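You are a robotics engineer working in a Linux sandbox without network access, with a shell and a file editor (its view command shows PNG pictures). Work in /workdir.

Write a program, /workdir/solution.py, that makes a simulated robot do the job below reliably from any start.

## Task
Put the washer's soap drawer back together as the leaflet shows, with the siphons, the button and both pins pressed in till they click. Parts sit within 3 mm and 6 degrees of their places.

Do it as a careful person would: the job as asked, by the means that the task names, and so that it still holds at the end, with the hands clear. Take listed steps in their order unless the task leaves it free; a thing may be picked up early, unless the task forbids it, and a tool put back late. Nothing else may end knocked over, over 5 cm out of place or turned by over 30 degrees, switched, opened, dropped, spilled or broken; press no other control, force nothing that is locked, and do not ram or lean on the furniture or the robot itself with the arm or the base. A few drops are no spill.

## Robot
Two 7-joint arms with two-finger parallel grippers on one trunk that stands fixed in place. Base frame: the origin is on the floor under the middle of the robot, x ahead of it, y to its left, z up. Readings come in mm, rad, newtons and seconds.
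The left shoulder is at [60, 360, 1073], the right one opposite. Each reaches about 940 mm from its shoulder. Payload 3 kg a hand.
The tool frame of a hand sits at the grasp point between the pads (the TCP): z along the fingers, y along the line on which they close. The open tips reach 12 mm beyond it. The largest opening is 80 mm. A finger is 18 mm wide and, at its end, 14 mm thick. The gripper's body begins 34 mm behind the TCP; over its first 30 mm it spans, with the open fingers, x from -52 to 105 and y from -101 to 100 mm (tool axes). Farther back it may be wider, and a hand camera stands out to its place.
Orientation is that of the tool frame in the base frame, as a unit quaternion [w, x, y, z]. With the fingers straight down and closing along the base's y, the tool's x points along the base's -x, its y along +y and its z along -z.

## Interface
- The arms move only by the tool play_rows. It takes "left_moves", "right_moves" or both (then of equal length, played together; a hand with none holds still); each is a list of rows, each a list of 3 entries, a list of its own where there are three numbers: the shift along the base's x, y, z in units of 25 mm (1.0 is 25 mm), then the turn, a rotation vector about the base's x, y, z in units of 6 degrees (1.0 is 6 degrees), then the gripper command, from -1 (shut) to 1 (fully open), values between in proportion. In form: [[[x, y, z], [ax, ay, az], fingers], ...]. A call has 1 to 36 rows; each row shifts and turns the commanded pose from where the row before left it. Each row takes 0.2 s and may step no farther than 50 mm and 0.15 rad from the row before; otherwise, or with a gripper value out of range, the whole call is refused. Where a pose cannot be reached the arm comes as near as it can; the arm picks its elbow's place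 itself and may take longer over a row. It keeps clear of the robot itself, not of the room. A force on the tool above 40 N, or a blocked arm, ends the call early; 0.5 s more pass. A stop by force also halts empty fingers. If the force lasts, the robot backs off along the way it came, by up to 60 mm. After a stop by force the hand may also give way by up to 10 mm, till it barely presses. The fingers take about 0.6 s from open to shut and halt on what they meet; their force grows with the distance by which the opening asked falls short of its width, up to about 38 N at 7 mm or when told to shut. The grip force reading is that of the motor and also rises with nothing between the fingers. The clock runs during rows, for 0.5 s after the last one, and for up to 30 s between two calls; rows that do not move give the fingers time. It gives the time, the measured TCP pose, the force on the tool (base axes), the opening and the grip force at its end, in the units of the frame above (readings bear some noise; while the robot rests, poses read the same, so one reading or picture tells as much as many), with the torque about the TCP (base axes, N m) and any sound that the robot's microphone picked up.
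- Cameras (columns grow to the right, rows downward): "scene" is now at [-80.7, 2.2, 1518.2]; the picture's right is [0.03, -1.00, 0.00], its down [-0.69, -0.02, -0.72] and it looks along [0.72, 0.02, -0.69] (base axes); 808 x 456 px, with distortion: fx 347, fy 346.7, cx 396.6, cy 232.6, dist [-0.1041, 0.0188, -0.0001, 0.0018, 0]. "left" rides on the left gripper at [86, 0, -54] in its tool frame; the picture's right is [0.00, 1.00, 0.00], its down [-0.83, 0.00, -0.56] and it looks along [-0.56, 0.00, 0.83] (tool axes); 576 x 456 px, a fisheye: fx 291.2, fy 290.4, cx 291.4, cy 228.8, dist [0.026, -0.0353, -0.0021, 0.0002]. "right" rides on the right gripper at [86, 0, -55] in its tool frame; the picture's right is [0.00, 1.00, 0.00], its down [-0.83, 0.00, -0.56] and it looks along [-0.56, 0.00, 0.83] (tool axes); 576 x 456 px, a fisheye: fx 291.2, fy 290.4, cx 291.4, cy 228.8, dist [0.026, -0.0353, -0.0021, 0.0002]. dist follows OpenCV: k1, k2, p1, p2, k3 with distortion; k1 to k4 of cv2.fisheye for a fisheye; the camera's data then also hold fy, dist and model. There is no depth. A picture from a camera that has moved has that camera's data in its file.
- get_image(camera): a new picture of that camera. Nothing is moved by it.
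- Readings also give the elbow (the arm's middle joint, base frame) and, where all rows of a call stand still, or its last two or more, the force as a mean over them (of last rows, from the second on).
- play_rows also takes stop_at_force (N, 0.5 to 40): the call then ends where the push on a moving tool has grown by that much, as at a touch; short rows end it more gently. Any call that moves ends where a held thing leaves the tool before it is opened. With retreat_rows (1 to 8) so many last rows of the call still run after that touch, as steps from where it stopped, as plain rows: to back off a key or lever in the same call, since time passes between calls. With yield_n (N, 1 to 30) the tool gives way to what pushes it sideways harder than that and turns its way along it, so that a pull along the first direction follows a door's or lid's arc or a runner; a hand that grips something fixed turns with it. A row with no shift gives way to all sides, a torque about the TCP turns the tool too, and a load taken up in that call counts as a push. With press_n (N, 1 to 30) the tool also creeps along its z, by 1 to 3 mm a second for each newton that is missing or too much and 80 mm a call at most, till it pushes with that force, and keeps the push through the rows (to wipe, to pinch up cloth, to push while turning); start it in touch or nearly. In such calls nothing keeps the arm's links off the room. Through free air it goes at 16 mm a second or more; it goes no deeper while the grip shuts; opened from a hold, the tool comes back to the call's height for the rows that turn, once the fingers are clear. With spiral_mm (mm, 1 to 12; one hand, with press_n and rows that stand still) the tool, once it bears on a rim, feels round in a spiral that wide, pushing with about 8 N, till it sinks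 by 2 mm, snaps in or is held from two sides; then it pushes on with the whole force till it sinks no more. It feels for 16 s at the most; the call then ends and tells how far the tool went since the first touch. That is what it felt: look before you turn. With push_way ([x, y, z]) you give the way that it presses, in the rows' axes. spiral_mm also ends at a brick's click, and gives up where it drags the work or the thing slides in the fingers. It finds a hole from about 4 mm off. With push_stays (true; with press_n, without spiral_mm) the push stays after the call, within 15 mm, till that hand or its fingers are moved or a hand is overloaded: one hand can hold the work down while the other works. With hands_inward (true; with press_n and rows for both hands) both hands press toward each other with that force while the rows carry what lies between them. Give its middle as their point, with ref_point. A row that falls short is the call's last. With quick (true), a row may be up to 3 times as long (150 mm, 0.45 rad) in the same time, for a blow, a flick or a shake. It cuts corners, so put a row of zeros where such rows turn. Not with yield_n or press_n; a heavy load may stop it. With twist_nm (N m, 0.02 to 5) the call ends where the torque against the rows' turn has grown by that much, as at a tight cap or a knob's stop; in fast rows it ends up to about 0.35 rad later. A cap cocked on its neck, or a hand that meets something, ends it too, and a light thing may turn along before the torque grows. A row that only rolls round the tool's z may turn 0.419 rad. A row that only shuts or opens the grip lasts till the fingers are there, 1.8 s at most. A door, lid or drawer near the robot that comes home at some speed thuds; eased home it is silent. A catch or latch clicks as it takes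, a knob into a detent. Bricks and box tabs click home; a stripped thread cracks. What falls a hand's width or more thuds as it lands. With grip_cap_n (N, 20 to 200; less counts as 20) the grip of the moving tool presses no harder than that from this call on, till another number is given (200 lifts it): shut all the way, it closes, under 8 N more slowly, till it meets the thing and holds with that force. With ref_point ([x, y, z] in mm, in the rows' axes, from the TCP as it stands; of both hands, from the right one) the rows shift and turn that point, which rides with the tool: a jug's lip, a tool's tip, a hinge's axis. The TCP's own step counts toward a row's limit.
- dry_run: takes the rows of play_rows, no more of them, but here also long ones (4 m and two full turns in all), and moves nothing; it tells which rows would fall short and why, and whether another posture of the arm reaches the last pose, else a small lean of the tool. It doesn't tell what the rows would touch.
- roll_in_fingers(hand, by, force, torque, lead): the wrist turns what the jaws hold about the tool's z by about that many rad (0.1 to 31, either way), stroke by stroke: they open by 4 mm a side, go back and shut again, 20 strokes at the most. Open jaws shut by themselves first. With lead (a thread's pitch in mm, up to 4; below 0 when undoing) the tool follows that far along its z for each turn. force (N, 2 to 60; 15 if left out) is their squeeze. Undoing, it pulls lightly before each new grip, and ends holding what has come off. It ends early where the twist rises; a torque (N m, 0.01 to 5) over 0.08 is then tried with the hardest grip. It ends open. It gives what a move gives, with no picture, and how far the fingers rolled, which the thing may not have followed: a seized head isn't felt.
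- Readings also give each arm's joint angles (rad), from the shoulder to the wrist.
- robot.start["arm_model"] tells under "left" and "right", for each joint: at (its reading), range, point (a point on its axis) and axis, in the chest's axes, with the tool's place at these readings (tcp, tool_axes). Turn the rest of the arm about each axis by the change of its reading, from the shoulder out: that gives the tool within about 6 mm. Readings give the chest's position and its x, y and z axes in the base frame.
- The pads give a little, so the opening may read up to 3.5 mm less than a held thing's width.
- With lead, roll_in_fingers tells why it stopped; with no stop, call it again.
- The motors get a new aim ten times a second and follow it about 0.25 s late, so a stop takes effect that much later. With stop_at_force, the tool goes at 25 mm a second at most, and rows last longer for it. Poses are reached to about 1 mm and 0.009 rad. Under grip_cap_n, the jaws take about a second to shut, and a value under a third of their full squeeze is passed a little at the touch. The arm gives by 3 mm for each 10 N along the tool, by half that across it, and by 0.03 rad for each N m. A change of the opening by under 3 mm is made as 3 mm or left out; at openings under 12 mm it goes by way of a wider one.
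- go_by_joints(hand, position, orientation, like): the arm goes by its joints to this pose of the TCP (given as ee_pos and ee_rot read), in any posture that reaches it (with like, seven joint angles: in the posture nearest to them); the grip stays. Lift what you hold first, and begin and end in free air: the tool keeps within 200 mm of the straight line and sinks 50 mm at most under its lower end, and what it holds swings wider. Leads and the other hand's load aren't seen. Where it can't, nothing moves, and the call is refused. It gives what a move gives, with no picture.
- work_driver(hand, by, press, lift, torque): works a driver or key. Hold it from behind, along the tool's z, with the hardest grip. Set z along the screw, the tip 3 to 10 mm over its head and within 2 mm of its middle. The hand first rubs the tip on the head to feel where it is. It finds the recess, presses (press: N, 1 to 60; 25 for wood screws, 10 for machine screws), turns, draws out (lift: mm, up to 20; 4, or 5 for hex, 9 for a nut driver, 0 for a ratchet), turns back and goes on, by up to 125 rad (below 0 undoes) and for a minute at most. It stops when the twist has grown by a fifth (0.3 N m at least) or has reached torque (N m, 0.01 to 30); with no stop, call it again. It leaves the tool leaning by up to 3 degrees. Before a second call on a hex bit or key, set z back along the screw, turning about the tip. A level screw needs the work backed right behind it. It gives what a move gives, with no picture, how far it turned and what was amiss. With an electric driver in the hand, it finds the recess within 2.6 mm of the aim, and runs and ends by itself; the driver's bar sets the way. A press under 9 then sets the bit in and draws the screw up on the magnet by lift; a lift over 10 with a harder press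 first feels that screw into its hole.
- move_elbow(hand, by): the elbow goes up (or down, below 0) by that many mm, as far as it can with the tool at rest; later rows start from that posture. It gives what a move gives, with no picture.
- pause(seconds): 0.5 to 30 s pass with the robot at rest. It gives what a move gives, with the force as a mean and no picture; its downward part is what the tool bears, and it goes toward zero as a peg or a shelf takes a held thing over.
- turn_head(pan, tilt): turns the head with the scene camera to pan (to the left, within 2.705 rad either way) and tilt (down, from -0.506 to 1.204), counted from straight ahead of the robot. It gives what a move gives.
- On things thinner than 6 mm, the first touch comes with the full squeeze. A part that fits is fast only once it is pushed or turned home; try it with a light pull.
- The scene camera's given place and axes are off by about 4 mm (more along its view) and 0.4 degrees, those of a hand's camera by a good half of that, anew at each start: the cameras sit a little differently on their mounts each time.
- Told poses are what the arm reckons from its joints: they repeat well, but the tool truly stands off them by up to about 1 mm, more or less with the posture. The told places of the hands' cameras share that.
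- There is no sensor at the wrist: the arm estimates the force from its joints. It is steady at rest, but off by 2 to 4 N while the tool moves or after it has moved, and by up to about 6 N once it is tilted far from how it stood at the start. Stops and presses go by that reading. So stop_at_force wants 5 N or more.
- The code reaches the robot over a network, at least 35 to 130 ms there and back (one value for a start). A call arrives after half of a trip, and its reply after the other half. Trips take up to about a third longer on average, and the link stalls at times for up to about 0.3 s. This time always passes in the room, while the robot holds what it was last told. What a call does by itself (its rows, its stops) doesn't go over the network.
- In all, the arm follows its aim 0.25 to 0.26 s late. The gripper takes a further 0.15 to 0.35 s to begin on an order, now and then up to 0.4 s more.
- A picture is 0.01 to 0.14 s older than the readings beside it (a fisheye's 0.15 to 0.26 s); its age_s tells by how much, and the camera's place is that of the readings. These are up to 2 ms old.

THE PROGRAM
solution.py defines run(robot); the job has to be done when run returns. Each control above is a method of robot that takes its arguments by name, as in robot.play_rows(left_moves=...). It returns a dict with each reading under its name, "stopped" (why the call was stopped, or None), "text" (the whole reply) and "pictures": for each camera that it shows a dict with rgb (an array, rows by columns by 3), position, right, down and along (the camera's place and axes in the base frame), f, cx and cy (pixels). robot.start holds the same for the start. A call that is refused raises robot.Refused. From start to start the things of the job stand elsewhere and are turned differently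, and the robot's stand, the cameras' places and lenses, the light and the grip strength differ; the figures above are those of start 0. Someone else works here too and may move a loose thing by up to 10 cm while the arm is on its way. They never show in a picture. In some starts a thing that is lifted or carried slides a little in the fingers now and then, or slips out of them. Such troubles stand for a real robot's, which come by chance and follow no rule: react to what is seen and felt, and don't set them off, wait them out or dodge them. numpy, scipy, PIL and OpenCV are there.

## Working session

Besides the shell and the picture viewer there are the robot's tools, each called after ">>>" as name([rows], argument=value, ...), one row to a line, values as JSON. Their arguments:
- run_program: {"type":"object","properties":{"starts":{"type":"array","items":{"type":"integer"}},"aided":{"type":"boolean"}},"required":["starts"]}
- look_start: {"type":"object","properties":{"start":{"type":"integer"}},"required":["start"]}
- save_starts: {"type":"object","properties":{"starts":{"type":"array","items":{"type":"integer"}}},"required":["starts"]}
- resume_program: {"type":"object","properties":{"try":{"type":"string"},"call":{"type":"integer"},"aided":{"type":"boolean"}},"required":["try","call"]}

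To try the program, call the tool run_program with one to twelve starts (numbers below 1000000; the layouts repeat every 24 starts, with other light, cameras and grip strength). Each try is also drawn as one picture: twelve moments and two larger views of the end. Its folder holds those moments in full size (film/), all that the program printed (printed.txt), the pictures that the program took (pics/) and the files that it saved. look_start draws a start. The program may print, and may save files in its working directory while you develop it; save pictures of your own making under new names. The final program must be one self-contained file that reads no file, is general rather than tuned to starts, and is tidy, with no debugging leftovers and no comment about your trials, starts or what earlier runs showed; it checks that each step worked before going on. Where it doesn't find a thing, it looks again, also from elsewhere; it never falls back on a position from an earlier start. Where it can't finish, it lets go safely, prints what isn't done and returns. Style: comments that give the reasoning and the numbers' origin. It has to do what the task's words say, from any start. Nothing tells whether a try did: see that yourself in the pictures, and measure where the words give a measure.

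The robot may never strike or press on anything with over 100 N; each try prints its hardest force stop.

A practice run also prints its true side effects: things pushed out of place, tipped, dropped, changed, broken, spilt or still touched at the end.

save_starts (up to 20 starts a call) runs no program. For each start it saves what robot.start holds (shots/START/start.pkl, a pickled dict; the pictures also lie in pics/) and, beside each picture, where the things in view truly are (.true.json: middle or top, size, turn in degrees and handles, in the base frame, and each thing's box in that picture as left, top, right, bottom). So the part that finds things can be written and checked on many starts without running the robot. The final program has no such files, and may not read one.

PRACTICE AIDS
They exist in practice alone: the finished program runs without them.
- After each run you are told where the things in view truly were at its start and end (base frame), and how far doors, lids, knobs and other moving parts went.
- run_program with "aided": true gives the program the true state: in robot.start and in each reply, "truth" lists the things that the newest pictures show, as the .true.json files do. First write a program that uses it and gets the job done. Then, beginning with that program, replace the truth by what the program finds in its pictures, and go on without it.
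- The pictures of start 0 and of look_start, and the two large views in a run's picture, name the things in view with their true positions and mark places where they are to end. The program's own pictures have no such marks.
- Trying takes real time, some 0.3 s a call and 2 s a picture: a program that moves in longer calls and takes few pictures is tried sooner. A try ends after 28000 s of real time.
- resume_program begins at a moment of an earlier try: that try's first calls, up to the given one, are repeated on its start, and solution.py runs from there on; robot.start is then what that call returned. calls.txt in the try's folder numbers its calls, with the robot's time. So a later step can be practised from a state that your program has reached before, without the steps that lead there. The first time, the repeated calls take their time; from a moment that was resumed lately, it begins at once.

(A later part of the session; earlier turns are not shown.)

```bash
cd /workdir && cp solution.py tmp/solution_051.py && rm -rf tmp/src_051 && cp -r src tmp/src_051 && cat t70.py && ls runs/051_start179
```

```text
import numpy as np
# true end poses of run 044, copied from the tool's reply: x, y, z, yaw
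names=['body','strainer','gate','divider','soft cup','bleach cup','cover','front','soft siphon','bleach siphon','button','pin','pin']
R={
149:[(629,52,772,169),(729,60,776,-11),(663,73,777,-11),(603,84,777,-11),(658,6,766,-11),(590,20,766,169),(623,13,804,169),(515,75,775,169),(658,6,781,0),(590,20,781,0),(723,-6,794,0),(538,112,796,0),(522,30,796,0)],
150:[(579,50,772,-172),(669,91,776,-172),(603,82,777,-172),(543,74,777,-172),(619,17,766,-172),(553,7,766,8),(586,12,804,8),(462,34,775,-172),(619,17,781,0),(553,7,781,0),(686,26,794,0),(484,-6,796,0),(472,77,796,0)],
151:[(658,-38,772,-99),(645,61,776,81),(636,-6,777,81),(626,-65,777,81),(702,-8,766,81),(692,-77,766,-99),(697,-43,804,81),(641,-154,775,-99),(702,-8,781,0),(692,-77,781,0),(712,57,794,0),(685,-145,796,0),(602,-132,796,0)],
152:[(592,125,772,-173),(684,163,776,-173),(618,156,777,-173),(558,149,777,-173),(633,91,766,7),(565,82,766,8),(598,86,804,7),(476,112,775,-173),(633,91,781,0),(565,82,781,0),(699,99,794,0),(487,155,797,0),(497,71,796,0)],
153:[(611,-39,772,-159),(690,20,776,20),(628,-3,777,-160),(572,-24,777,21),(658,-62,766,20),(594,-88,766,-159),(626,-75,804,-160),(501,-80,775,-160),(658,-62,781,0),(594,-88,781,0),(721,-40,794,0),(501,-36,796,0),(531,-114,796,0)],
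154:[(678,137,772,-85),(641,230,776,-85),(648,163,777,-85),(653,103,777,-85),(713,177,766,95),(720,108,766,96),(717,142,804,95),(689,21,775,-84),(713,177,781,0),(720,108,781,0),(707,243,794,0),(729,40,796,0),(646,32,796,0)],
155:[(600,117,772,-117),(618,215,776,-116),(588,155,777,-117),(561,101,777,-117),(650,132,766,64),(621,71,766,-117),(636,101,804,64),(547,12,775,-117),(650,132,781,0),(621,71,781,0),(681,192,794,0),(517,46,797,0),(592,8,796,0)],
156:[(707,73,772,-117),(726,171,776,62),(695,111,777,63),(668,58,777,63),(758,87,766,-117),(727,26,766,-117),(742,56,804,-117),(653,-31,775,-117),(758,87,781,0),(727,26,781,0),(789,146,794,0),(698,-36,796,0),(623,2,796,0)],
158:[(527,68,772,26),(452,1,776,26),(513,30,777,26),(567,57,777,26),(477,87,766,-154),(539,117,766,-154),(508,102,804,26),(632,119,775,26),(477,87,781,0),(539,117,781,0),(418,57,794,0),(636,74,796,0),(599,150,796,0)],
159:[(670,177,772,-73),(616,261,776,-73),(636,197,777,-73),(654,139,777,-73),(697,223,766,-73),(717,157,766,107),(707,190,804,106),(704,65,775,-74),(697,223,781,0),(717,157,781,0),(678,287,794,0),(740,92,796,0),(659,68,796,0)],
160:[(747,199,772,69),(738,100,776,69),(762,162,777,69),(784,219,777,69),(698,179,766,69),(722,244,766,-111),(709,211,804,69),(788,308,775,69),(698,179,781,0),(722,244,781,0),(674,117,794,0),(823,279,796,0),(744,309,796,0)],
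161:[(674,132,772,-72),(619,215,776,-72),(639,151,777,-72),(658,94,777,-72),(700,178,766,-72),(721,112,766,108),(710,145,804,108),(709,21,775,-72),(700,178,781,0),(721,112,781,0),(680,242,794,0),(665,23,796,0),(745,48,796,0)]}
want=np.array([(-92,-27.5),(-25,-27.5),(35,-27.5),(-32,39),(36,39),(2,39),(120.5,0),(-32,39),(36,39),(-98.5,39),(105,42),(105,-42)])
for s,r in R.items():
    r=np.array(r,float); a=np.radians(r[0,3]); M=np.array([[np.cos(a),-np.sin(a)],[np.sin(a),np.cos(a)]])
    p=(r[1:,:2]-r[0,:2])@M+[3.5,0]
    if p[-2,1]<0: p[-2:]=p[-2:][::-1].copy()
    d=np.linalg.norm(p-want,axis=1); yaw=np.abs((r[1:8,3]-r[0,3]+90)%180-90)
    print(s,'worst %.1f mm (%s), worst turn %.0f deg'%(d.max(),names[1+d.argmax()],yaw.max()))
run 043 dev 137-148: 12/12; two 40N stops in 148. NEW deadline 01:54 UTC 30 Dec
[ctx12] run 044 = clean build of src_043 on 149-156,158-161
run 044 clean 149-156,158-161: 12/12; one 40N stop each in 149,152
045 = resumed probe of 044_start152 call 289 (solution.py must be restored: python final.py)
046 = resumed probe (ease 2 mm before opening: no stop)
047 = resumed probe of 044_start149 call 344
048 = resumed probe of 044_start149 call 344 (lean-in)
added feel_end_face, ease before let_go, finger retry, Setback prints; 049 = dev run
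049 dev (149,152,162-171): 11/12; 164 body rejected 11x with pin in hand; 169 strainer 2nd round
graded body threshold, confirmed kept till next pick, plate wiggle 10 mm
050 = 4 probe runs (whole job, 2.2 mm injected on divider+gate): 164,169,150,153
calls.txt
film
film.png
pics
printed.txt
solution.py
```

View /workdir/runs/051_start179/film.png

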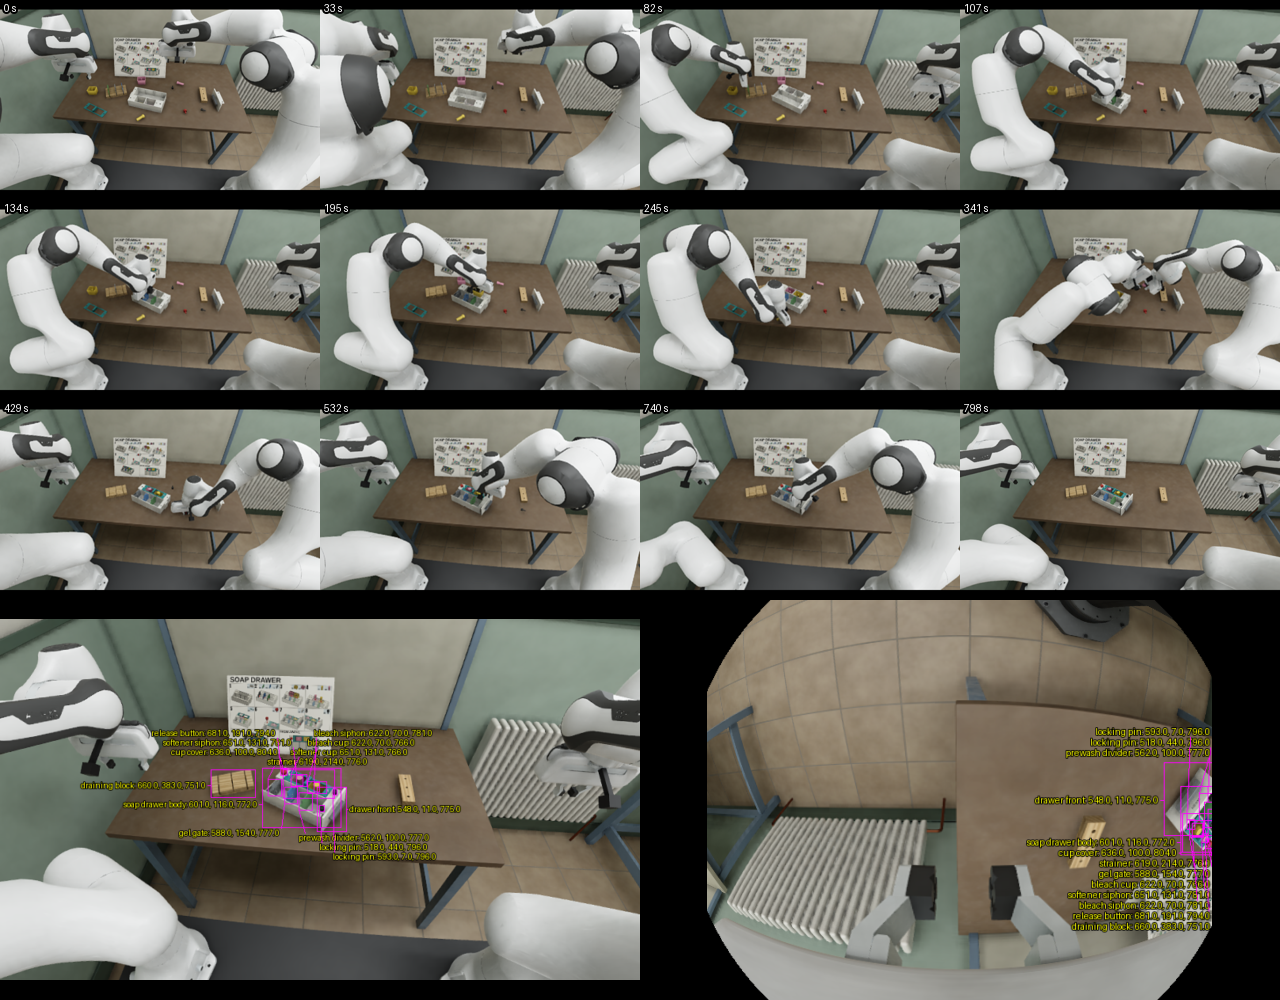

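```bash
cd /workdir && cat > t72.py <<'EOF'
import numpy as np
# true end poses of run 051, copied from the tool's reply: x, y, z, yaw
names=['body','strainer','gate','divider','soft cup','bleach cup','cover','front','soft siphon','bleach siphon','button','pin','pin']
R={
172:[(699,175,772,-175),(792,211,776,-175),(726,204,777,-175),(665,199,777,-175),(738,140,766,5),(669,134,766,5),(704,136,804,5),(582,165,775,-175),(738,140,781,0),(669,134,781,0),(805,145,794,0),(595,208,796,0),(602,125,796,0)],
173:[(661,70,772,124),(738,6,776,-56),(700,62,777,-56),(667,111,777,-56),(650,18,766,-55),(610,74,766,124),(630,46,804,124),(596,166,775,125),(650,18,781,0),(610,74,781,0),(687,-37,794,0),(639,177,796,0),(570,130,796,0)],
174:[(577,53,772,-171),(667,95,776,-171),(601,85,777,-171),(542,75,777,-171),(618,20,766,-171),(552,9,766,9),(584,15,804,9),(462,34,775,-171),(618,20,781,0),(552,9,781,0),(685,31,794,0),(484,-4,796,0),(470,79,797,0)],
175:[(655,-35,772,-99),(643,63,776,81),(633,-3,777,81),(623,-62,777,81),(699,-7,766,81),(688,-74,766,-99),(694,-40,804,81),(637,-151,775,-98),(699,-7,781,0),(688,-74,781,0),(710,60,794,0),(681,-142,796,0),(598,-129,796,0)],
176:[(597,125,772,-173),(689,164,776,-174),(623,155,777,-173),(563,148,777,-174),(637,91,766,7),(569,82,766,7),(603,86,804,7),(480,111,775,-173),(637,91,781,0),(569,82,781,0),(703,98,794,0),(492,155,796,0),(501,71,797,0)],
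177:[(633,-14,772,-155),(709,52,776,25),(648,22,777,-155),(593,-2,777,25),(682,-34,766,25),(620,-63,766,-155),(651,-49,804,-155),(527,-63,775,-155),(682,-34,781,0),(620,-63,781,0),(743,-6,794,0),(524,-19,796,0),(559,-95,796,0)],
178:[(681,144,772,-84),(644,237,776,-84),(650,170,777,-85),(656,111,777,-85),(716,183,766,95),(723,116,766,95),(719,150,804,96),(692,28,775,-84),(716,183,781,0),(723,116,781,0),(710,250,794,0),(732,47,796,0),(649,39,796,0)],
179:[(601,116,772,-116),(619,214,776,-116),(588,154,777,-116),(562,100,777,-116),(651,131,766,64),(622,70,766,-117),(636,100,804,64),(548,11,775,-116),(651,131,781,0),(622,70,781,0),(681,191,794,0),(518,44,796,0),(593,7,796,0)],
180:[(686,128,772,153),(784,109,776,153),(725,140,777,153),(671,167,776,153),(701,77,766,153),(640,108,766,153),(670,92,804,153),(583,182,775,153),(701,77,781,0),(640,108,781,0),(760,47,794,0),(577,137,796,0),(615,211,796,0)],
181:[(742,131,772,-107),(743,231,776,73),(724,166,777,73),(707,109,777,73),(789,155,766,-107),(769,88,766,-107),(779,122,804,73),(708,19,775,-107),(789,155,781,0),(769,88,781,0),(809,218,794,0),(672,46,796,0),(753,22,796,0)],
182:[(526,65,772,25),(451,0,776,25),(512,28,777,25),(566,55,777,25),(476,85,766,-155),(539,114,766,-154),(507,100,804,25),(632,115,775,25),(476,85,781,0),(539,114,781,0),(417,56,794,0),(636,71,796,0),(599,147,796,0)],
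183:[(664,183,772,-73),(610,267,776,-74),(629,203,777,-74),(646,145,777,-73),(690,229,766,-73),(711,164,766,107),(700,196,804,107),(697,71,775,-74),(690,229,781,0),(711,164,781,0),(672,293,794,0),(733,98,796,0),(652,75,796,0)]}
want=np.array([(-92,-27.5),(-25,-27.5),(35,-27.5),(-32,39),(36,39),(2,39),(120.5,0),(-32,39),(36,39),(-98.5,39),(105,42),(105,-42)])
for s,r in R.items():
    r=np.array(r,float); a=np.radians(r[0,3]); M=np.array([[np.cos(a),-np.sin(a)],[np.sin(a),np.cos(a)]])
    p=(r[1:,:2]-r[0,:2])@M+[3.5,0]
    if p[-2,1]<0: p[-2:]=p[-2:][::-1].copy()
    d=np.linalg.norm(p-want,axis=1); yaw=np.abs((r[1:8,3]-r[0,3]+90)%180-90)
    print(s,'worst %.1f mm (%s), worst turn %.0f deg'%(d.max(),names[1+d.argmax()],yaw.max()))
EOF
python t72.py; for s in 172 173 174 175 176 177 178 179 180 181 182 183; do echo -n "$s snaps: "; grep -c -i snap runs/051_start$s/calls.txt; done; head -5 runs/051_start179/calls.txt | cut -c1-300; ls runs/051_start179/pics | tail -5
```

```text
172 worst 1.3 mm (gate), worst turn 0 deg
173 worst 1.7 mm (soft cup), worst turn 1 deg
174 worst 1.3 mm (button), worst turn 0 deg
175 worst 1.0 mm (soft cup), worst turn 1 deg
176 worst 1.3 mm (gate), worst turn 1 deg
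177 worst 1.3 mm (strainer), worst turn 0 deg
178 worst 1.5 mm (divider), worst turn 1 deg
179 worst 1.7 mm (front), worst turn 1 deg
180 worst 1.5 mm (front), worst turn 0 deg
181 worst 1.6 mm (soft cup), worst turn 0 deg
182 worst 1.6 mm (divider), worst turn 1 deg
183 worst 2.0 mm (pin), worst turn 1 deg
172 snaps: 0
173 snaps: 0
174 snaps: 0
175 snaps: 0
176 snaps: 0
177 snaps: 0
178 snaps: 0
179 snaps: 0
180 snaps: 0
181 snaps: 0
182 snaps: 0
183 snaps: 0
1 1.7 s play_rows
2 5.9 s play_rows
3 7.6 s play_rows
4 7.7 s get_image
5 9.9 s play_rows
475_left.png
477_left.json
477_left.png
479_left.json
479_left.png
```

>>> run_program(starts=[184,185,186,187,188,189,190,191,192,193,194,195])

```text
start 184: the program ran to its end; ended at 937 s after 468 calls; force stops 0; side effects: none; picture: runs/052_start184/film.png
truly, at the start (base frame, mm): soap drawer body middle [780.0, 63.0, 772.0], turned -156.0 degrees; strainer middle [610.0, 415.0, 778.0], turned -86.0 degrees; gel gate middle [613.0, 365.0, 779.0], turned -86.0 degrees; prewash divider middle [607.0, 465.0, 778.0], turned -86.0 degrees; softener cup middle [509.0, 379.0, 762.0], turned -98.0 degrees; bleach cup middle [688.0, 578.0, 762.0], turned 17.0 degrees; cup cover middle [541.0, 59.0, 749.0], turned -52.0 degrees; drawer front middle [570.0, -160.0, 775.0], turned 10.0 degrees; softener siphon middle [833.0, -104.0, 751.0], turned 75.0 degrees; bleach siphon middle [590.0, -284.0, 751.0], turned 165.0 degrees; release button middle [772.0, -191.0, 751.0], turned 70.0 degrees; locking pin middle [762.0, -111.0, 748.0], turned -8.0 degrees; locking pin middle [651.0, -194.0, 748.0], turned -91.0 degrees; pin holder middle [730.0, -250.0, 752.0], turned -90.0 degrees; draining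 block middle [610.0, 415.0, 751.0], turned -86.0 degrees
truly, at the end (base frame, mm): soap drawer body middle [724.0, 135.0, 772.0], turned 100.0 degrees; strainer middle [768.0, 45.0, 776.0], turned 100.0 degrees; gel gate middle [756.0, 112.0, 777.0], turned 100.0 degrees; prewash divider middle [745.0, 170.0, 777.0], turned 100.0 degrees; softener cup middle [692.0, 92.0, 766.0], turned 100.0 degrees; bleach cup middle [680.0, 160.0, 766.0], turned -80.0 degrees; cup cover middle [686.0, 126.0, 804.0], turned 100.0 degrees; drawer front middle [704.0, 250.0, 775.0], turned 100.0 degrees; softener siphon middle [692.0, 92.0, 781.0], turned 91.0 degrees; bleach siphon middle [680.0, 160.0, 781.0], turned -67.0 degrees; release button middle [704.0, 27.0, 794.0], turned 171.0 degrees; locking pin middle [665.0, 227.0, 796.0], turned -41.0 degrees; locking pin middle [748.0, 242.0, 796.0], turned -179.0 degrees; draining block middle [610.0, 415.0, 751.0], turned -86.0 degrees
Setback: the first pin slipped out of the fingers.
All parts were fitted.

start 185: the program ran to its end; ended at 810 s after 428 calls; force stops 0; side effects: none; picture: runs/052_start185/film.png
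truly, at the start (base frame, mm): soap drawer body middle [738.0, 53.0, 772.0], turned -11.0 degrees; strainer middle [810.0, 254.0, 778.0], turned -67.0 degrees; gel gate middle [829.0, 208.0, 779.0], turned -67.0 degrees; prewash divider middle [790.0, 300.0, 778.0], turned -67.0 degrees; softener cup middle [522.0, 142.0, 762.0], turned 80.0 degrees; bleach cup middle [676.0, 347.0, 762.0], turned -88.0 degrees; cup cover middle [522.0, -37.0, 749.0], turned -76.0 degrees; drawer front middle [838.0, -165.0, 775.0], turned 2.0 degrees; softener siphon middle [765.0, -116.0, 751.0], turned -105.0 degrees; bleach siphon middle [583.0, -191.0, 751.0], turned 110.0 degrees; release button middle [693.0, -80.0, 751.0], turned -24.0 degrees; locking pin middle [647.0, -257.0, 748.0], turned -113.0 degrees; locking pin middle [823.0, -472.0, 748.0], turned 176.0 degrees; draining block middle [810.0, 254.0, 751.0], turned -67.0 degrees; pin holder middle [730.0, -400.0, 752.0], turned -90.0 degrees
truly, at the end (base frame, mm): soap drawer body middle [677.0, 138.0, 772.0], turned -72.0 degrees; strainer middle [622.0, 221.0, 776.0], turned -72.0 degrees; gel gate middle [642.0, 157.0, 777.0], turned -72.0 degrees; prewash divider middle [660.0, 99.0, 777.0], turned -72.0 degrees; softener cup middle [702.0, 184.0, 766.0], turned -72.0 degrees; bleach cup middle [723.0, 118.0, 766.0], turned 108.0 degrees; cup cover middle [713.0, 151.0, 804.0], turned 108.0 degrees; drawer front middle [712.0, 27.0, 775.0], turned -72.0 degrees; softener siphon middle [702.0, 184.0, 781.0], turned -44.0 degrees; bleach siphon middle [723.0, 118.0, 781.0], turned -70.0 degrees; release button middle [683.0, 248.0, 794.0], turned -19.0 degrees; locking pin middle [748.0, 54.0, 796.0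], turned -151.0 degrees; locking pin middle [668.0, 29.0, 796.0], turned -167.0 degrees
Setback: the button was not where it had been.
All parts were fitted.

start 186: the program ran to its end; ended at 783 s after 429 calls; force stops 0; side effects: none; picture: runs/052_start186/film.png
truly, at the start (base frame, mm): soap drawer body middle [730.0, -14.0, 772.0], turned -105.0 degrees; strainer middle [781.0, 293.0, 778.0], turned -114.0 degrees; gel gate middle [760.0, 248.0, 779.0], turned -114.0 degrees; prewash divider middle [802.0, 339.0, 778.0], turned -114.0 degrees; softener cup middle [508.0, 127.0, 762.0], turned -174.0 degrees; bleach cup middle [588.0, 268.0, 762.0], turned -120.0 degrees; cup cover middle [505.0, -132.0, 749.0], turned 157.0 degrees; drawer front middle [842.0, -308.0, 775.0], turned 94.0 degrees; softener siphon middle [509.0, -267.0, 751.0], turned -117.0 degrees; bleach siphon middle [654.0, -497.0, 751.0], turned 26.0 degrees; release button middle [652.0, -216.0, 751.0], turned -5.0 degrees; locking pin middle [727.0, -355.0, 748.0], turned -87.0 degrees; locking pin middle [673.0, -282.0, 748.0], turned -118.0 degrees; pin holder middle [680.0, -400.0, 752.0], turned -90.0 degrees; draining block middle [781.0, 293.0, 751.0], turned -114.0 degrees
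truly, at the end (base frame, mm): soap drawer body middle [700.0, 25.0, 772.0], turned -120.0 degrees; strainer middle [724.0, 122.0, 776.0], turned 60.0 degrees; gel gate middle [690.0, 64.0, 777.0], turned 60.0 degrees; prewash divider middle [661.0, 11.0, 777.0], turned 60.0 degrees; softener cup middle [752.0, 37.0, 766.0], turned -120.0 degrees; bleach cup middle [717.0, -23.0, 766.0], turned -120.0 degrees; cup cover middle [734.0, 7.0, 804.0], turned -120.0 degrees; drawer front middle [642.0, -76.0, 775.0], turned -120.0 degrees; softener siphon middle [752.0, 37.0, 781.0], turned -119.0 degrees; bleach siphon middle [717.0, -23.0, 781.0], turned -127.0 degrees; release button middle [785.0, 95.0, 794.0], turned 150.0 degrees; locking pin middle [613.0, -42.0, 796.0], turned 159.0 degrees; locking pin middle [686.0, -84.0, 796.0], turned 160.0 degrees; pin holder middle [680.0, -400.0, 752.0], turned -90.0 degrees
All parts were fitted.

start 187: the program ran to its end; ended at 795 s after 440 calls; force stops 0; side effects: none; picture: runs/052_start187/film.png
truly, at the start (base frame, mm): soap drawer body middle [788.0, 115.0, 772.0], turned 106.0 degrees; strainer middle [724.0, 346.0, 778.0], turned -90.0 degrees; gel gate middle [724.0, 296.0, 779.0], turned -90.0 degrees; prewash divider middle [724.0, 396.0, 778.0], turned -90.0 degrees; softener cup middle [882.0, 344.0, 762.0], turned -37.0 degrees; bleach cup middle [591.0, 386.0, 762.0], turned -129.0 degrees; cup cover middle [610.0, 65.0, 749.0], turned -90.0 degrees; drawer front middle [637.0, -162.0, 775.0], turned 118.0 degrees; softener siphon middle [803.0, -120.0, 751.0], turned -156.0 degrees; bleach siphon middle [563.0, -263.0, 751.0], turned 24.0 degrees; release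 button middle [639.0, -382.0, 751.0], turned -109.0 degrees; locking pin middle [501.0, -141.0, 748.0], turned -169.0 degrees; locking pin middle [827.0, -189.0, 748.0], turned -36.0 degrees; pin holder middle [730.0, -300.0, 752.0], turned -90.0 degrees; draining block middle [724.0, 346.0, 751.0], turned -90.0 degrees
truly, at the end (base frame, mm): soap drawer body middle [689.0, 120.0, 772.0], turned 151.0 degrees; strainer middle [786.0, 98.0, 776.0], turned 151.0 degrees; gel gate middle [728.0, 130.0, 777.0], turned 151.0 degrees; prewash divider middle [675.0, 159.0, 777.0], turned 151.0 degrees; softener cup middle [702.0, 69.0, 766.0], turned 151.0 degrees; bleach cup middle [641.0, 102.0, 766.0], turned 151.0 degrees; cup cover middle [672.0, 85.0, 804.0], turned 151.0 degrees; drawer front middle [587.0, 178.0, 775.0], turned 151.0 degrees; softener siphon middle [702.0, 69.0, 781.0], turned 149.0 degrees; bleach siphon middle [641.0, 102.0, 781.0], turned 167.0 degrees; release button middle [760.0, 37.0, 794.0], turned -121.0 degrees; locking pin middle [580.0, 133.0, 796.0], turned -127.0 degrees; locking pin middle [621.0, 206.0, 796.0], turned -102.0 degrees
Setback: the second pin was not where it had been.
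All parts were fitted.

start 188: the program ran to its end; ended at 923 s after 491 calls; force stops 0; side effects: none; picture: runs/052_start188/film.png
truly, at the start (base frame, mm): soap drawer body middle [675.0, 107.0, 772.0], turned 81.0 degrees; strainer middle [667.0, 338.0, 778.0], turned -96.0 degrees; gel gate middle [662.0, 288.0, 779.0], turned -96.0 degrees; prewash divider middle [673.0, 387.0, 778.0], turned -96.0 degrees; softener cup middle [882.0, 318.0, 762.0], turned -54.0 degrees; bleach cup middle [629.0, 498.0, 762.0], turned 130.0 degrees; cup cover middle [491.0, 315.0, 749.0], turned 69.0 degrees; drawer front middle [592.0, -145.0, 775.0], turned -45.0 degrees; softener siphon middle [669.0, -377.0, 751.0], turned 41.0 degrees; bleach siphon middle [541.0, 17.0, 751.0], turned -72.0 degrees; release button middle [779.0, -119.0, 751.0], turned 72.0 degrees; locking pin middle [841.0, -338.0, 748.0], turned 3.0 degrees; locking pin middle [553.0, -326.0, 748.0], turned -179.0 degrees; draining block middle [667.0, 338.0, 751.0], turned -96.0 degrees; pin holder middle [680.0, -300.0, 752.0], turned -90.0 degrees
truly, at the end (base frame, mm): soap drawer body middle [673.0, 113.0, 772.0], turned 81.0 degrees; strainer middle [686.0, 14.0, 776.0], turned 81.0 degrees; gel gate middle [696.0, 80.0, 777.0], turned 81.0 degrees; prewash divider middle [705.0, 140.0, 777.0], turned 81.0 degrees; softener cup middle [629.0, 83.0, 766.0], turned 81.0 degrees; bleach cup middle [639.0, 151.0, 766.0], turned -98.0 degrees; cup cover middle [634.0, 116.0, 804.0], turned 81.0 degrees; drawer front middle [690.0, 228.0, 775.0], turned 82.0 degrees; softener siphon middle [629.0, 83.0, 781.0], turned -93.0 degrees; bleach siphon middle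 [639.0, 151.0, 781.0], turned 18.0 degrees; release button middle [619.0, 17.0, 794.0], turned 171.0 degrees; locking pin middle [730.0, 207.0, 796.0], turned 161.0 degrees; locking pin middle [647.0, 219.0, 796.0], turned 162.0 degrees; draining block middle [667.0, 338.0, 751.0], turned -96.0 degrees
Setback: the bleach siphon slipped out of the fingers.
All parts were fitted.

start 189: the program ran to its end; ended at 838 s after 447 calls; force stops 0; side effects: none; picture: runs/052_start189/film.png
truly, at the start (base frame, mm): soap drawer body middle [619.0, -55.0, 772.0], turned -70.0 degrees; strainer middle [671.0, 201.0, 778.0], turned -86.0 degrees; gel gate middle [675.0, 151.0, 779.0], turned -86.0 degrees; prewash divider middle [668.0, 251.0, 778.0], turned -86.0 degrees; softener cup middle [483.0, 158.0, 762.0], turned -154.0 degrees; bleach cup middle [491.0, 326.0, 762.0], turned 144.0 degrees; cup cover middle [463.0, -44.0, 749.0], turned -90.0 degrees; drawer front middle [782.0, -90.0, 775.0], turned 172.0 degrees; softener siphon middle [692.0, -472.0, 751.0], turned 41.0 degrees; bleach siphon middle [548.0, -267.0, 751.0], turned -94.0 degrees; release button middle [776.0, -454.0, 751.0], turned 0.0 degrees; locking pin middle [496.0, -366.0, 748.0], turned -114.0 degrees; locking pin middle [718.0, -225.0, 748.0], turned -122.0 degrees; pin holder middle [680.0, -400.0, 752.0], turned -90.0 degrees; draining block middle [671.0, 201.0, 751.0], turned -86.0 degrees
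truly, at the end (base frame, mm): soap drawer body middle [615.0, -34.0, 772.0], turned -101.0 degrees; strainer middle [606.0, 66.0, 776.0], turned -101.0 degrees; gel gate middle [594.0, 0.0, 777.0], turned -101.0 degrees; prewash divider middle [582.0, -59.0, 777.0], turned -101.0 degrees; softener cup middle [660.0, -6.0, 766.0], turned 79.0 degrees; bleach cup middle [647.0, -74.0, 766.0], turned -101.0 degrees; cup cover middle [654.0, -40.0, 804.0], turned -101.0 degrees; drawer front middle [594.0, -149.0, 775.0], turned -101.0 degrees; softener siphon middle [660.0, -6.0, 781.0], turned -115.0 degrees; bleach siphon middle [647.0, -74.0, 781.0], turned -101.0 degrees; release button middle [673.0, 59.0, 794.0], turned 26.0 degrees; locking pin middle [638.0, -141.0, 796.0], turned 160.0 degrees; locking pin middle [555.0, -126.0, 796.0], turned 179.0 degrees; pin holder middle [680.0, -400.0, 752.0], turned -90.0 degrees
Setback: the button was not where it had been.
All parts were fitted.

start 190: the program ran to its end; ended at 844 s after 443 calls; force stops 0; side effects: none; picture: runs/052_start190/film.png
truly, at the start (base frame, mm): soap drawer body middle [616.0, 128.0, 772.0], turned -86.0 degrees; strainer middle [631.0, 369.0, 778.0], turned -79.0 degrees; gel gate middle [641.0, 320.0, 779.0], turned -79.0 degrees; prewash divider middle [621.0, 418.0, 778.0], turned -79.0 degrees; softener cup middle [461.0, 504.0, 762.0], turned 49.0 degrees; bleach cup middle [804.0, 431.0, 762.0], turned -147.0 degrees; cup cover middle [446.0, 241.0, 749.0], turned -125.0 degrees; drawer front middle [440.0, 59.0, 775.0], turned -51.0 degrees; softener siphon middle [434.0, -43.0, 751.0], turned 169.0 degrees; bleach siphon middle [509.0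, -319.0, 751.0], turned -38.0 degrees; release button middle [527.0, -63.0, 751.0], turned 174.0 degrees; locking pin middle [738.0, 5.0, 748.0], turned -73.0 degrees; locking pin middle [740.0, -296.0, 748.0], turned 148.0 degrees; draining block middle [631.0, 369.0, 751.0], turned -79.0 degrees; pin holder middle [630.0, -250.0, 752.0], turned -90.0 degrees
truly, at the end (base frame, mm): soap drawer body middle [556.0, 179.0, 772.0], turned 152.0 degrees; strainer middle [654.0, 160.0, 776.0], turned -27.0 degrees; gel gate middle [595.0, 191.0, 777.0], turned 153.0 degrees; prewash divider middle [541.0, 218.0, 777.0], turned -28.0 degrees; softener cup middle [570.0, 128.0, 766.0], turned -27.0 degrees; bleach cup middle [509.0, 160.0, 766.0], turned 153.0 degrees; cup cover middle [539.0, 144.0, 804.0], turned -28.0 degrees; drawer front middle [453.0, 233.0, 775.0], turned 152.0 degrees; softener siphon middle [570.0, 128.0, 781.0], turned -20.0 degrees; bleach siphon middle [509.0, 160.0, 781.0], turned 152.0 degrees; release button middle [629.0, 97.0, 794.0], turned 77.0 degrees; locking pin middle [486.0, 263.0, 796.0], turned -108.0 degrees; locking pin middle [447.0, 189.0, 796.0], turned -22.0 degrees; draining block middle [631.0, 369.0, 751.0], turned -79.0 degrees
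Setback: the cover slipped out of the fingers.
Setback: the first pin was not where it had been.
All parts were fitted.

start 191: the program ran to its end; ended at 836 s after 427 calls; force stops 0; side effects: none; picture: runs/052_start191/film.png
truly, at the start (base frame, mm): soap drawer body middle [706.0, -24.0, 772.0], turned -83.0 degrees; strainer middle [663.0, 295.0, 778.0], turned -67.0 degrees; gel gate middle [683.0, 249.0, 779.0], turned -67.0 degrees; prewash divider middle [644.0, 341.0, 778.0], turned -67.0 degrees; softener cup middle [849.0, 228.0, 762.0], turned -20.0 degrees; bleach cup middle [544.0, 36.0, 762.0], turned 14.0 degrees; cup cover middle [508.0, -107.0, 749.0], turned 82.0 degrees; drawer front middle [625.0, -295.0, 775.0], turned 124.0 degrees; softener siphon middle [773.0, -197.0, 751.0], turned 64.0 degrees; bleach siphon middle [407.0, -131.0, 750.0], turned -152.0 degrees; release button middle [859.0, -409.0, 751.0], turned 106.0 degrees; locking pin middle [816.0, -421.0, 748.0], turned -14.0 degrees; locking pin middle [489.0, -248.0, 748.0], turned -149.0 degrees; pin holder middle [680.0, -400.0, 752.0], turned -90.0 degrees; draining block middle [663.0, 295.0, 751.0], turned -67.0 degrees
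truly, at the end (base frame, mm): soap drawer body middle [704.0, -22.0, 772.0], turned -83.0 degrees; strainer middle [665.0, 70.0, 776.0], turned -83.0 degrees; gel gate middle [673.0, 4.0, 777.0], turned -83.0 degrees; prewash divider middle [681.0, -56.0, 777.0], turned -83.0 degrees; softener cup middle [739.0, 19.0, 766.0], turned 97.0 degrees; bleach cup middle [747.0, -50.0, 766.0], turned -83.0 degrees; cup cover middle [743.0, -15.0, 804.0], turned -83.0 degrees; drawer front middle [719.0, -138.0, 775.0], turned -83.0 degrees; softener siphon middle [739.0, 19.0, 781.0], turned 78.0 degrees; bleach siphon middle [747.0, -50.0, 781.0], turned 94.0 degrees; release button middle [731.0, 85.0, 794.0], turned -167.0 degrees; locking pin middle [675.0, -127.0, 796.0], turned 177.0 degrees; locking pin middle [759.0, -117.0, 796.0], turned -163.0 degrees; pin holder middle [680.0, -400.0, 752.0], turned -90.0 degrees
Setback: the bleach cup was not where it had been.
All parts were fitted.

start 192: the program ran to its end; ended at 778 s after 405 calls; force stops 0; side effects: none; picture: runs/052_start192/film.png
truly, at the start (base frame, mm): soap drawer body middle [764.0, 6.0, 772.0], turned -104.0 degrees; strainer middle [787.0, 323.0, 778.0], turned -89.0 degrees; gel gate middle [788.0, 273.0, 779.0], turned -89.0 degrees; prewash divider middle [786.0, 373.0, 778.0], turned -89.0 degrees; softener cup middle [787.0, 453.0, 762.0], turned 60.0 degrees; bleach cup middle [669.0, 226.0, 762.0], turned -1.0 degrees; cup cover middle [620.0, -65.0, 749.0], turned -87.0 degrees; drawer front middle [907.0, -243.0, 775.0], turned 77.0 degrees; softener siphon middle [641.0, -345.0, 751.0], turned -39.0 degrees; bleach siphon middle [737.0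, -461.0, 751.0], turned 81.0 degrees; release button middle [692.0, -260.0, 751.0], turned 82.0 degrees; locking pin middle [701.0, -205.0, 748.0], turned 153.0 degrees; locking pin middle [625.0, -263.0, 748.0], turned 101.0 degrees; pin holder middle [780.0, -350.0, 752.0], turned -90.0 degrees; draining block middle [787.0, 323.0, 751.0], turned -89.0 degrees
truly, at the end (base frame, mm): soap drawer body middle [687.0, 37.0, 772.0], turned -89.0 degrees; strainer middle [658.0, 133.0, 776.0], turned 91.0 degrees; gel gate middle [659.0, 66.0, 777.0], turned 91.0 degrees; prewash divider middle [660.0, 5.0, 777.0], turned 91.0 degrees; softener cup middle [725.0, 74.0, 766.0], turned 91.0 degrees; bleach cup middle [726.0, 5.0, 766.0], turned -89.0 degrees; cup cover middle [727.0, 40.0, 804.0], turned 91.0 degrees; drawer front middle [689.0, -81.0, 775.0], turned -89.0 degrees; softener siphon middle [725.0, 74.0, 781.0], turned -87.0 degrees; bleach siphon middle [726.0, 5.0, 781.0], turned -88.0 degrees; release button middle [724.0, 140.0, 794.0], turned -179.0 degrees; locking pin middle [647.0, -65.0, 796.0], turned 173.0 degrees; locking pin middle [731.0, -64.0, 796.0], turned -169.0 degrees
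All parts were fitted.

start 193: the program ran to its end; ended at 820 s after 445 calls; force stops 0; side effects: none; picture: runs/052_start193/film.png
truly, at the start (base frame, mm): soap drawer body middle [759.0, 49.0, 772.0], turned -68.0 degrees; strainer middle [858.0, 300.0, 778.0], turned -91.0 degrees; gel gate middle [858.0, 250.0, 779.0], turned -91.0 degrees; prewash divider middle [859.0, 350.0, 778.0], turned -91.0 degrees; softener cup middle [681.0, 255.0, 762.0], turned 111.0 degrees; bleach cup middle [586.0, 440.0, 762.0], turned -25.0 degrees; cup cover middle [572.0, 81.0, 749.0], turned 106.0 degrees; drawer front middle [616.0, -176.0, 775.0], turned 130.0 degrees; softener siphon middle [580.0, -339.0, 751.0], turned 80.0 degrees; bleach siphon middle [781.0, -185.0, 751.0], turned -82.0 degrees; release button middle [844.0, -140.0, 751.0], turned 119.0 degrees; locking pin middle [899.0, -117.0, 748.0], turned -68.0 degrees; locking pin middle [605.0, -274.0, 748.0], turned 89.0 degrees; pin holder middle [780.0, -350.0, 752.0], turned -90.0 degrees; draining block middle [858.0, 300.0, 751.0], turned -91.0 degrees
truly, at the end (base frame, mm): soap drawer body middle [687.0, 72.0, 772.0], turned -144.0 degrees; strainer middle [747.0, 150.0, 776.0], turned 36.0 degrees; gel gate middle [693.0, 111.0, 777.0], turned 36.0 degrees; prewash divider middle [645.0, 75.0, 776.0], turned 36.0 degrees; softener cup middle [739.0, 62.0, 766.0], turned -144.0 degrees; bleach cup middle [683.0, 21.0, 766.0], turned 36.0 degrees; cup cover middle [711.0, 41.0, 804.0], turned -144.0 degrees; drawer front middle [592.0, 3.0, 775.0], turned -144.0 degrees; softener siphon middle [739.0, 62.0, 781.0], turned -89.0 degrees; bleach siphon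 middle [683.0, 21.0, 781.0], turned -145.0 degrees; release button middle [793.0, 101.0, 794.0], turned 124.0 degrees; locking pin middle [630.0, -22.0, 796.0], turned 136.0 degrees; locking pin middle [580.0, 46.0, 796.0], turned 107.0 degrees
Setback: the softener siphon was not where it had been.
All parts were fitted.

start 194: the program ran to its end; ended at 760 s after 408 calls; force stops 0; side effects: none; picture: runs/052_start194/film.png
truly, at the start (base frame, mm): soap drawer body middle [721.0, 29.0, 772.0], turned 83.0 degrees; strainer middle [628.0, 300.0, 778.0], turned -88.0 degrees; gel gate middle [629.0, 250.0, 779.0], turned -88.0 degrees; prewash divider middle [626.0, 349.0, 778.0], turned -88.0 degrees; softener cup middle [530.0, 431.0, 762.0], turned -171.0 degrees; bleach cup middle [418.0, 239.0, 762.0], turned -157.0 degrees; cup cover middle [431.0, -117.0, 749.0], turned 62.0 degrees; drawer front middle [779.0, -198.0, 775.0], turned 178.0 degrees; softener siphon middle [510.0, -379.0, 751.0], turned 65.0 degrees; bleach siphon middle [595.0, -274.0, 751.0], turned 55.0 degrees; release button middle [438.0, -300.0, 751.0], turned -146.0 degrees; locking pin middle [655.0, -163.0, 748.0], turned -75.0 degrees; locking pin middle [541.0, -157.0, 748.0], turned -132.0 degrees; draining block middle [628.0, 300.0, 751.0], turned -88.0 degrees; pin holder middle [630.0, -350.0, 752.0], turned -90.0 degrees; leaflet middle [926.0, 76.0, 873.0], turned -91.0 degrees
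truly, at the end (base frame, mm): soap drawer body middle [648.0, 51.0, 772.0], turned 159.0 degrees; strainer middle [747.0, 41.0, 776.0], turned 159.0 degrees; gel gate middle [685.0, 66.0, 777.0], turned -21.0 degrees; prewash divider middle [629.0, 88.0, 777.0], turned 158.0 degrees; softener cup middle [668.0, 2.0, 766.0], turned -21.0 degrees; bleach cup middle [604.0, 27.0, 766.0], turned 159.0 degrees; cup cover middle [636.0, 14.0, 804.0], turned 159.0 degrees; drawer front middle [539.0, 93.0, 775.0], turned 159.0 degrees; softener siphon middle [668.0, 2.0, 781.0], turned 160.0 degrees; bleach siphon middle [604.0, 27.0, 781.0], turned -174.0 degrees; release button middle [729.0, -23.0, 794.0], turned -111.0 degrees; locking pin middle [539.0, 49.0, 796.0], turned -122.0 degrees; locking pin middle [569.0, 127.0, 796.0], turned -129.0 degrees; pin holder middle [630.0, -350.0, 752.0], turned -90.0 degrees; draining block middle [628.0, 300.0, 751.0], turned -88.0 degrees
All parts were fitted.

start 195: the program ran to its end; ended at 715 s after 404 calls; force stops 0; side effects: none; picture: runs/052_start195/film.png
truly, at the start (base frame, mm): soap drawer body middle [660.0, 189.0, 772.0], turned 82.0 degrees; strainer middle [638.0, 425.0, 778.0], turned -91.0 degrees; gel gate middle [637.0, 375.0, 779.0], turned -91.0 degrees; prewash divider middle [639.0, 475.0, 778.0], turned -91.0 degrees; softener cup middle [547.0, 591.0, 762.0], turned 140.0 degrees; bleach cup middle [502.0, 344.0, 762.0], turned 4.0 degrees; cup cover middle [498.0, 196.0, 749.0], turned -78.0 degrees; drawer front middle [789.0, -24.0, 775.0], turned 178.0 degrees; softener siphon middle [506.0, -5.0, 751.0], turned 84.0 degrees; bleach siphon middle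 [621.0, 10.0, 751.0], turned -72.0 degrees; release button middle [685.0, -315.0, 751.0], turned -24.0 degrees; locking pin middle [736.0, -175.0, 748.0], turned -104.0 degrees; locking pin middle [683.0, -43.0, 748.0], turned -95.0 degrees; draining block middle [638.0, 425.0, 751.0], turned -91.0 degrees; pin holder middle [680.0, -250.0, 752.0], turned -90.0 degrees
truly, at the end (base frame, mm): soap drawer body middle [688.0, 231.0, 772.0], turned -173.0 degrees; strainer middle [779.0, 271.0, 776.0], turned -173.0 degrees; gel gate middle [713.0, 262.0, 777.0], turned -173.0 degrees; prewash divider middle [653.0, 254.0, 777.0], turned -173.0 degrees; softener cup middle [729.0, 198.0, 766.0], turned -173.0 degrees; bleach cup middle [660.0, 189.0, 766.0], turned -173.0 degrees; cup cover middle [694.0, 192.0, 804.0], turned 7.0 degrees; drawer front middle [571.0, 215.0, 775.0], turned -173.0 degrees; softener siphon middle [729.0, 198.0, 781.0], turned -162.0 degrees; bleach siphon middle [660.0, 189.0, 781.0], turned -176.0 degrees; release button middle [795.0, 205.0, 794.0], turned -81.0 degrees; locking pin middle [582.0, 260.0, 796.0], turned -73.0 degrees; locking pin middle [593.0, 176.0, 796.0], turned 79.0 degrees; draining block middle [638.0, 426.0, 751.0], turned -91.0 degrees
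All parts were fitted.
```

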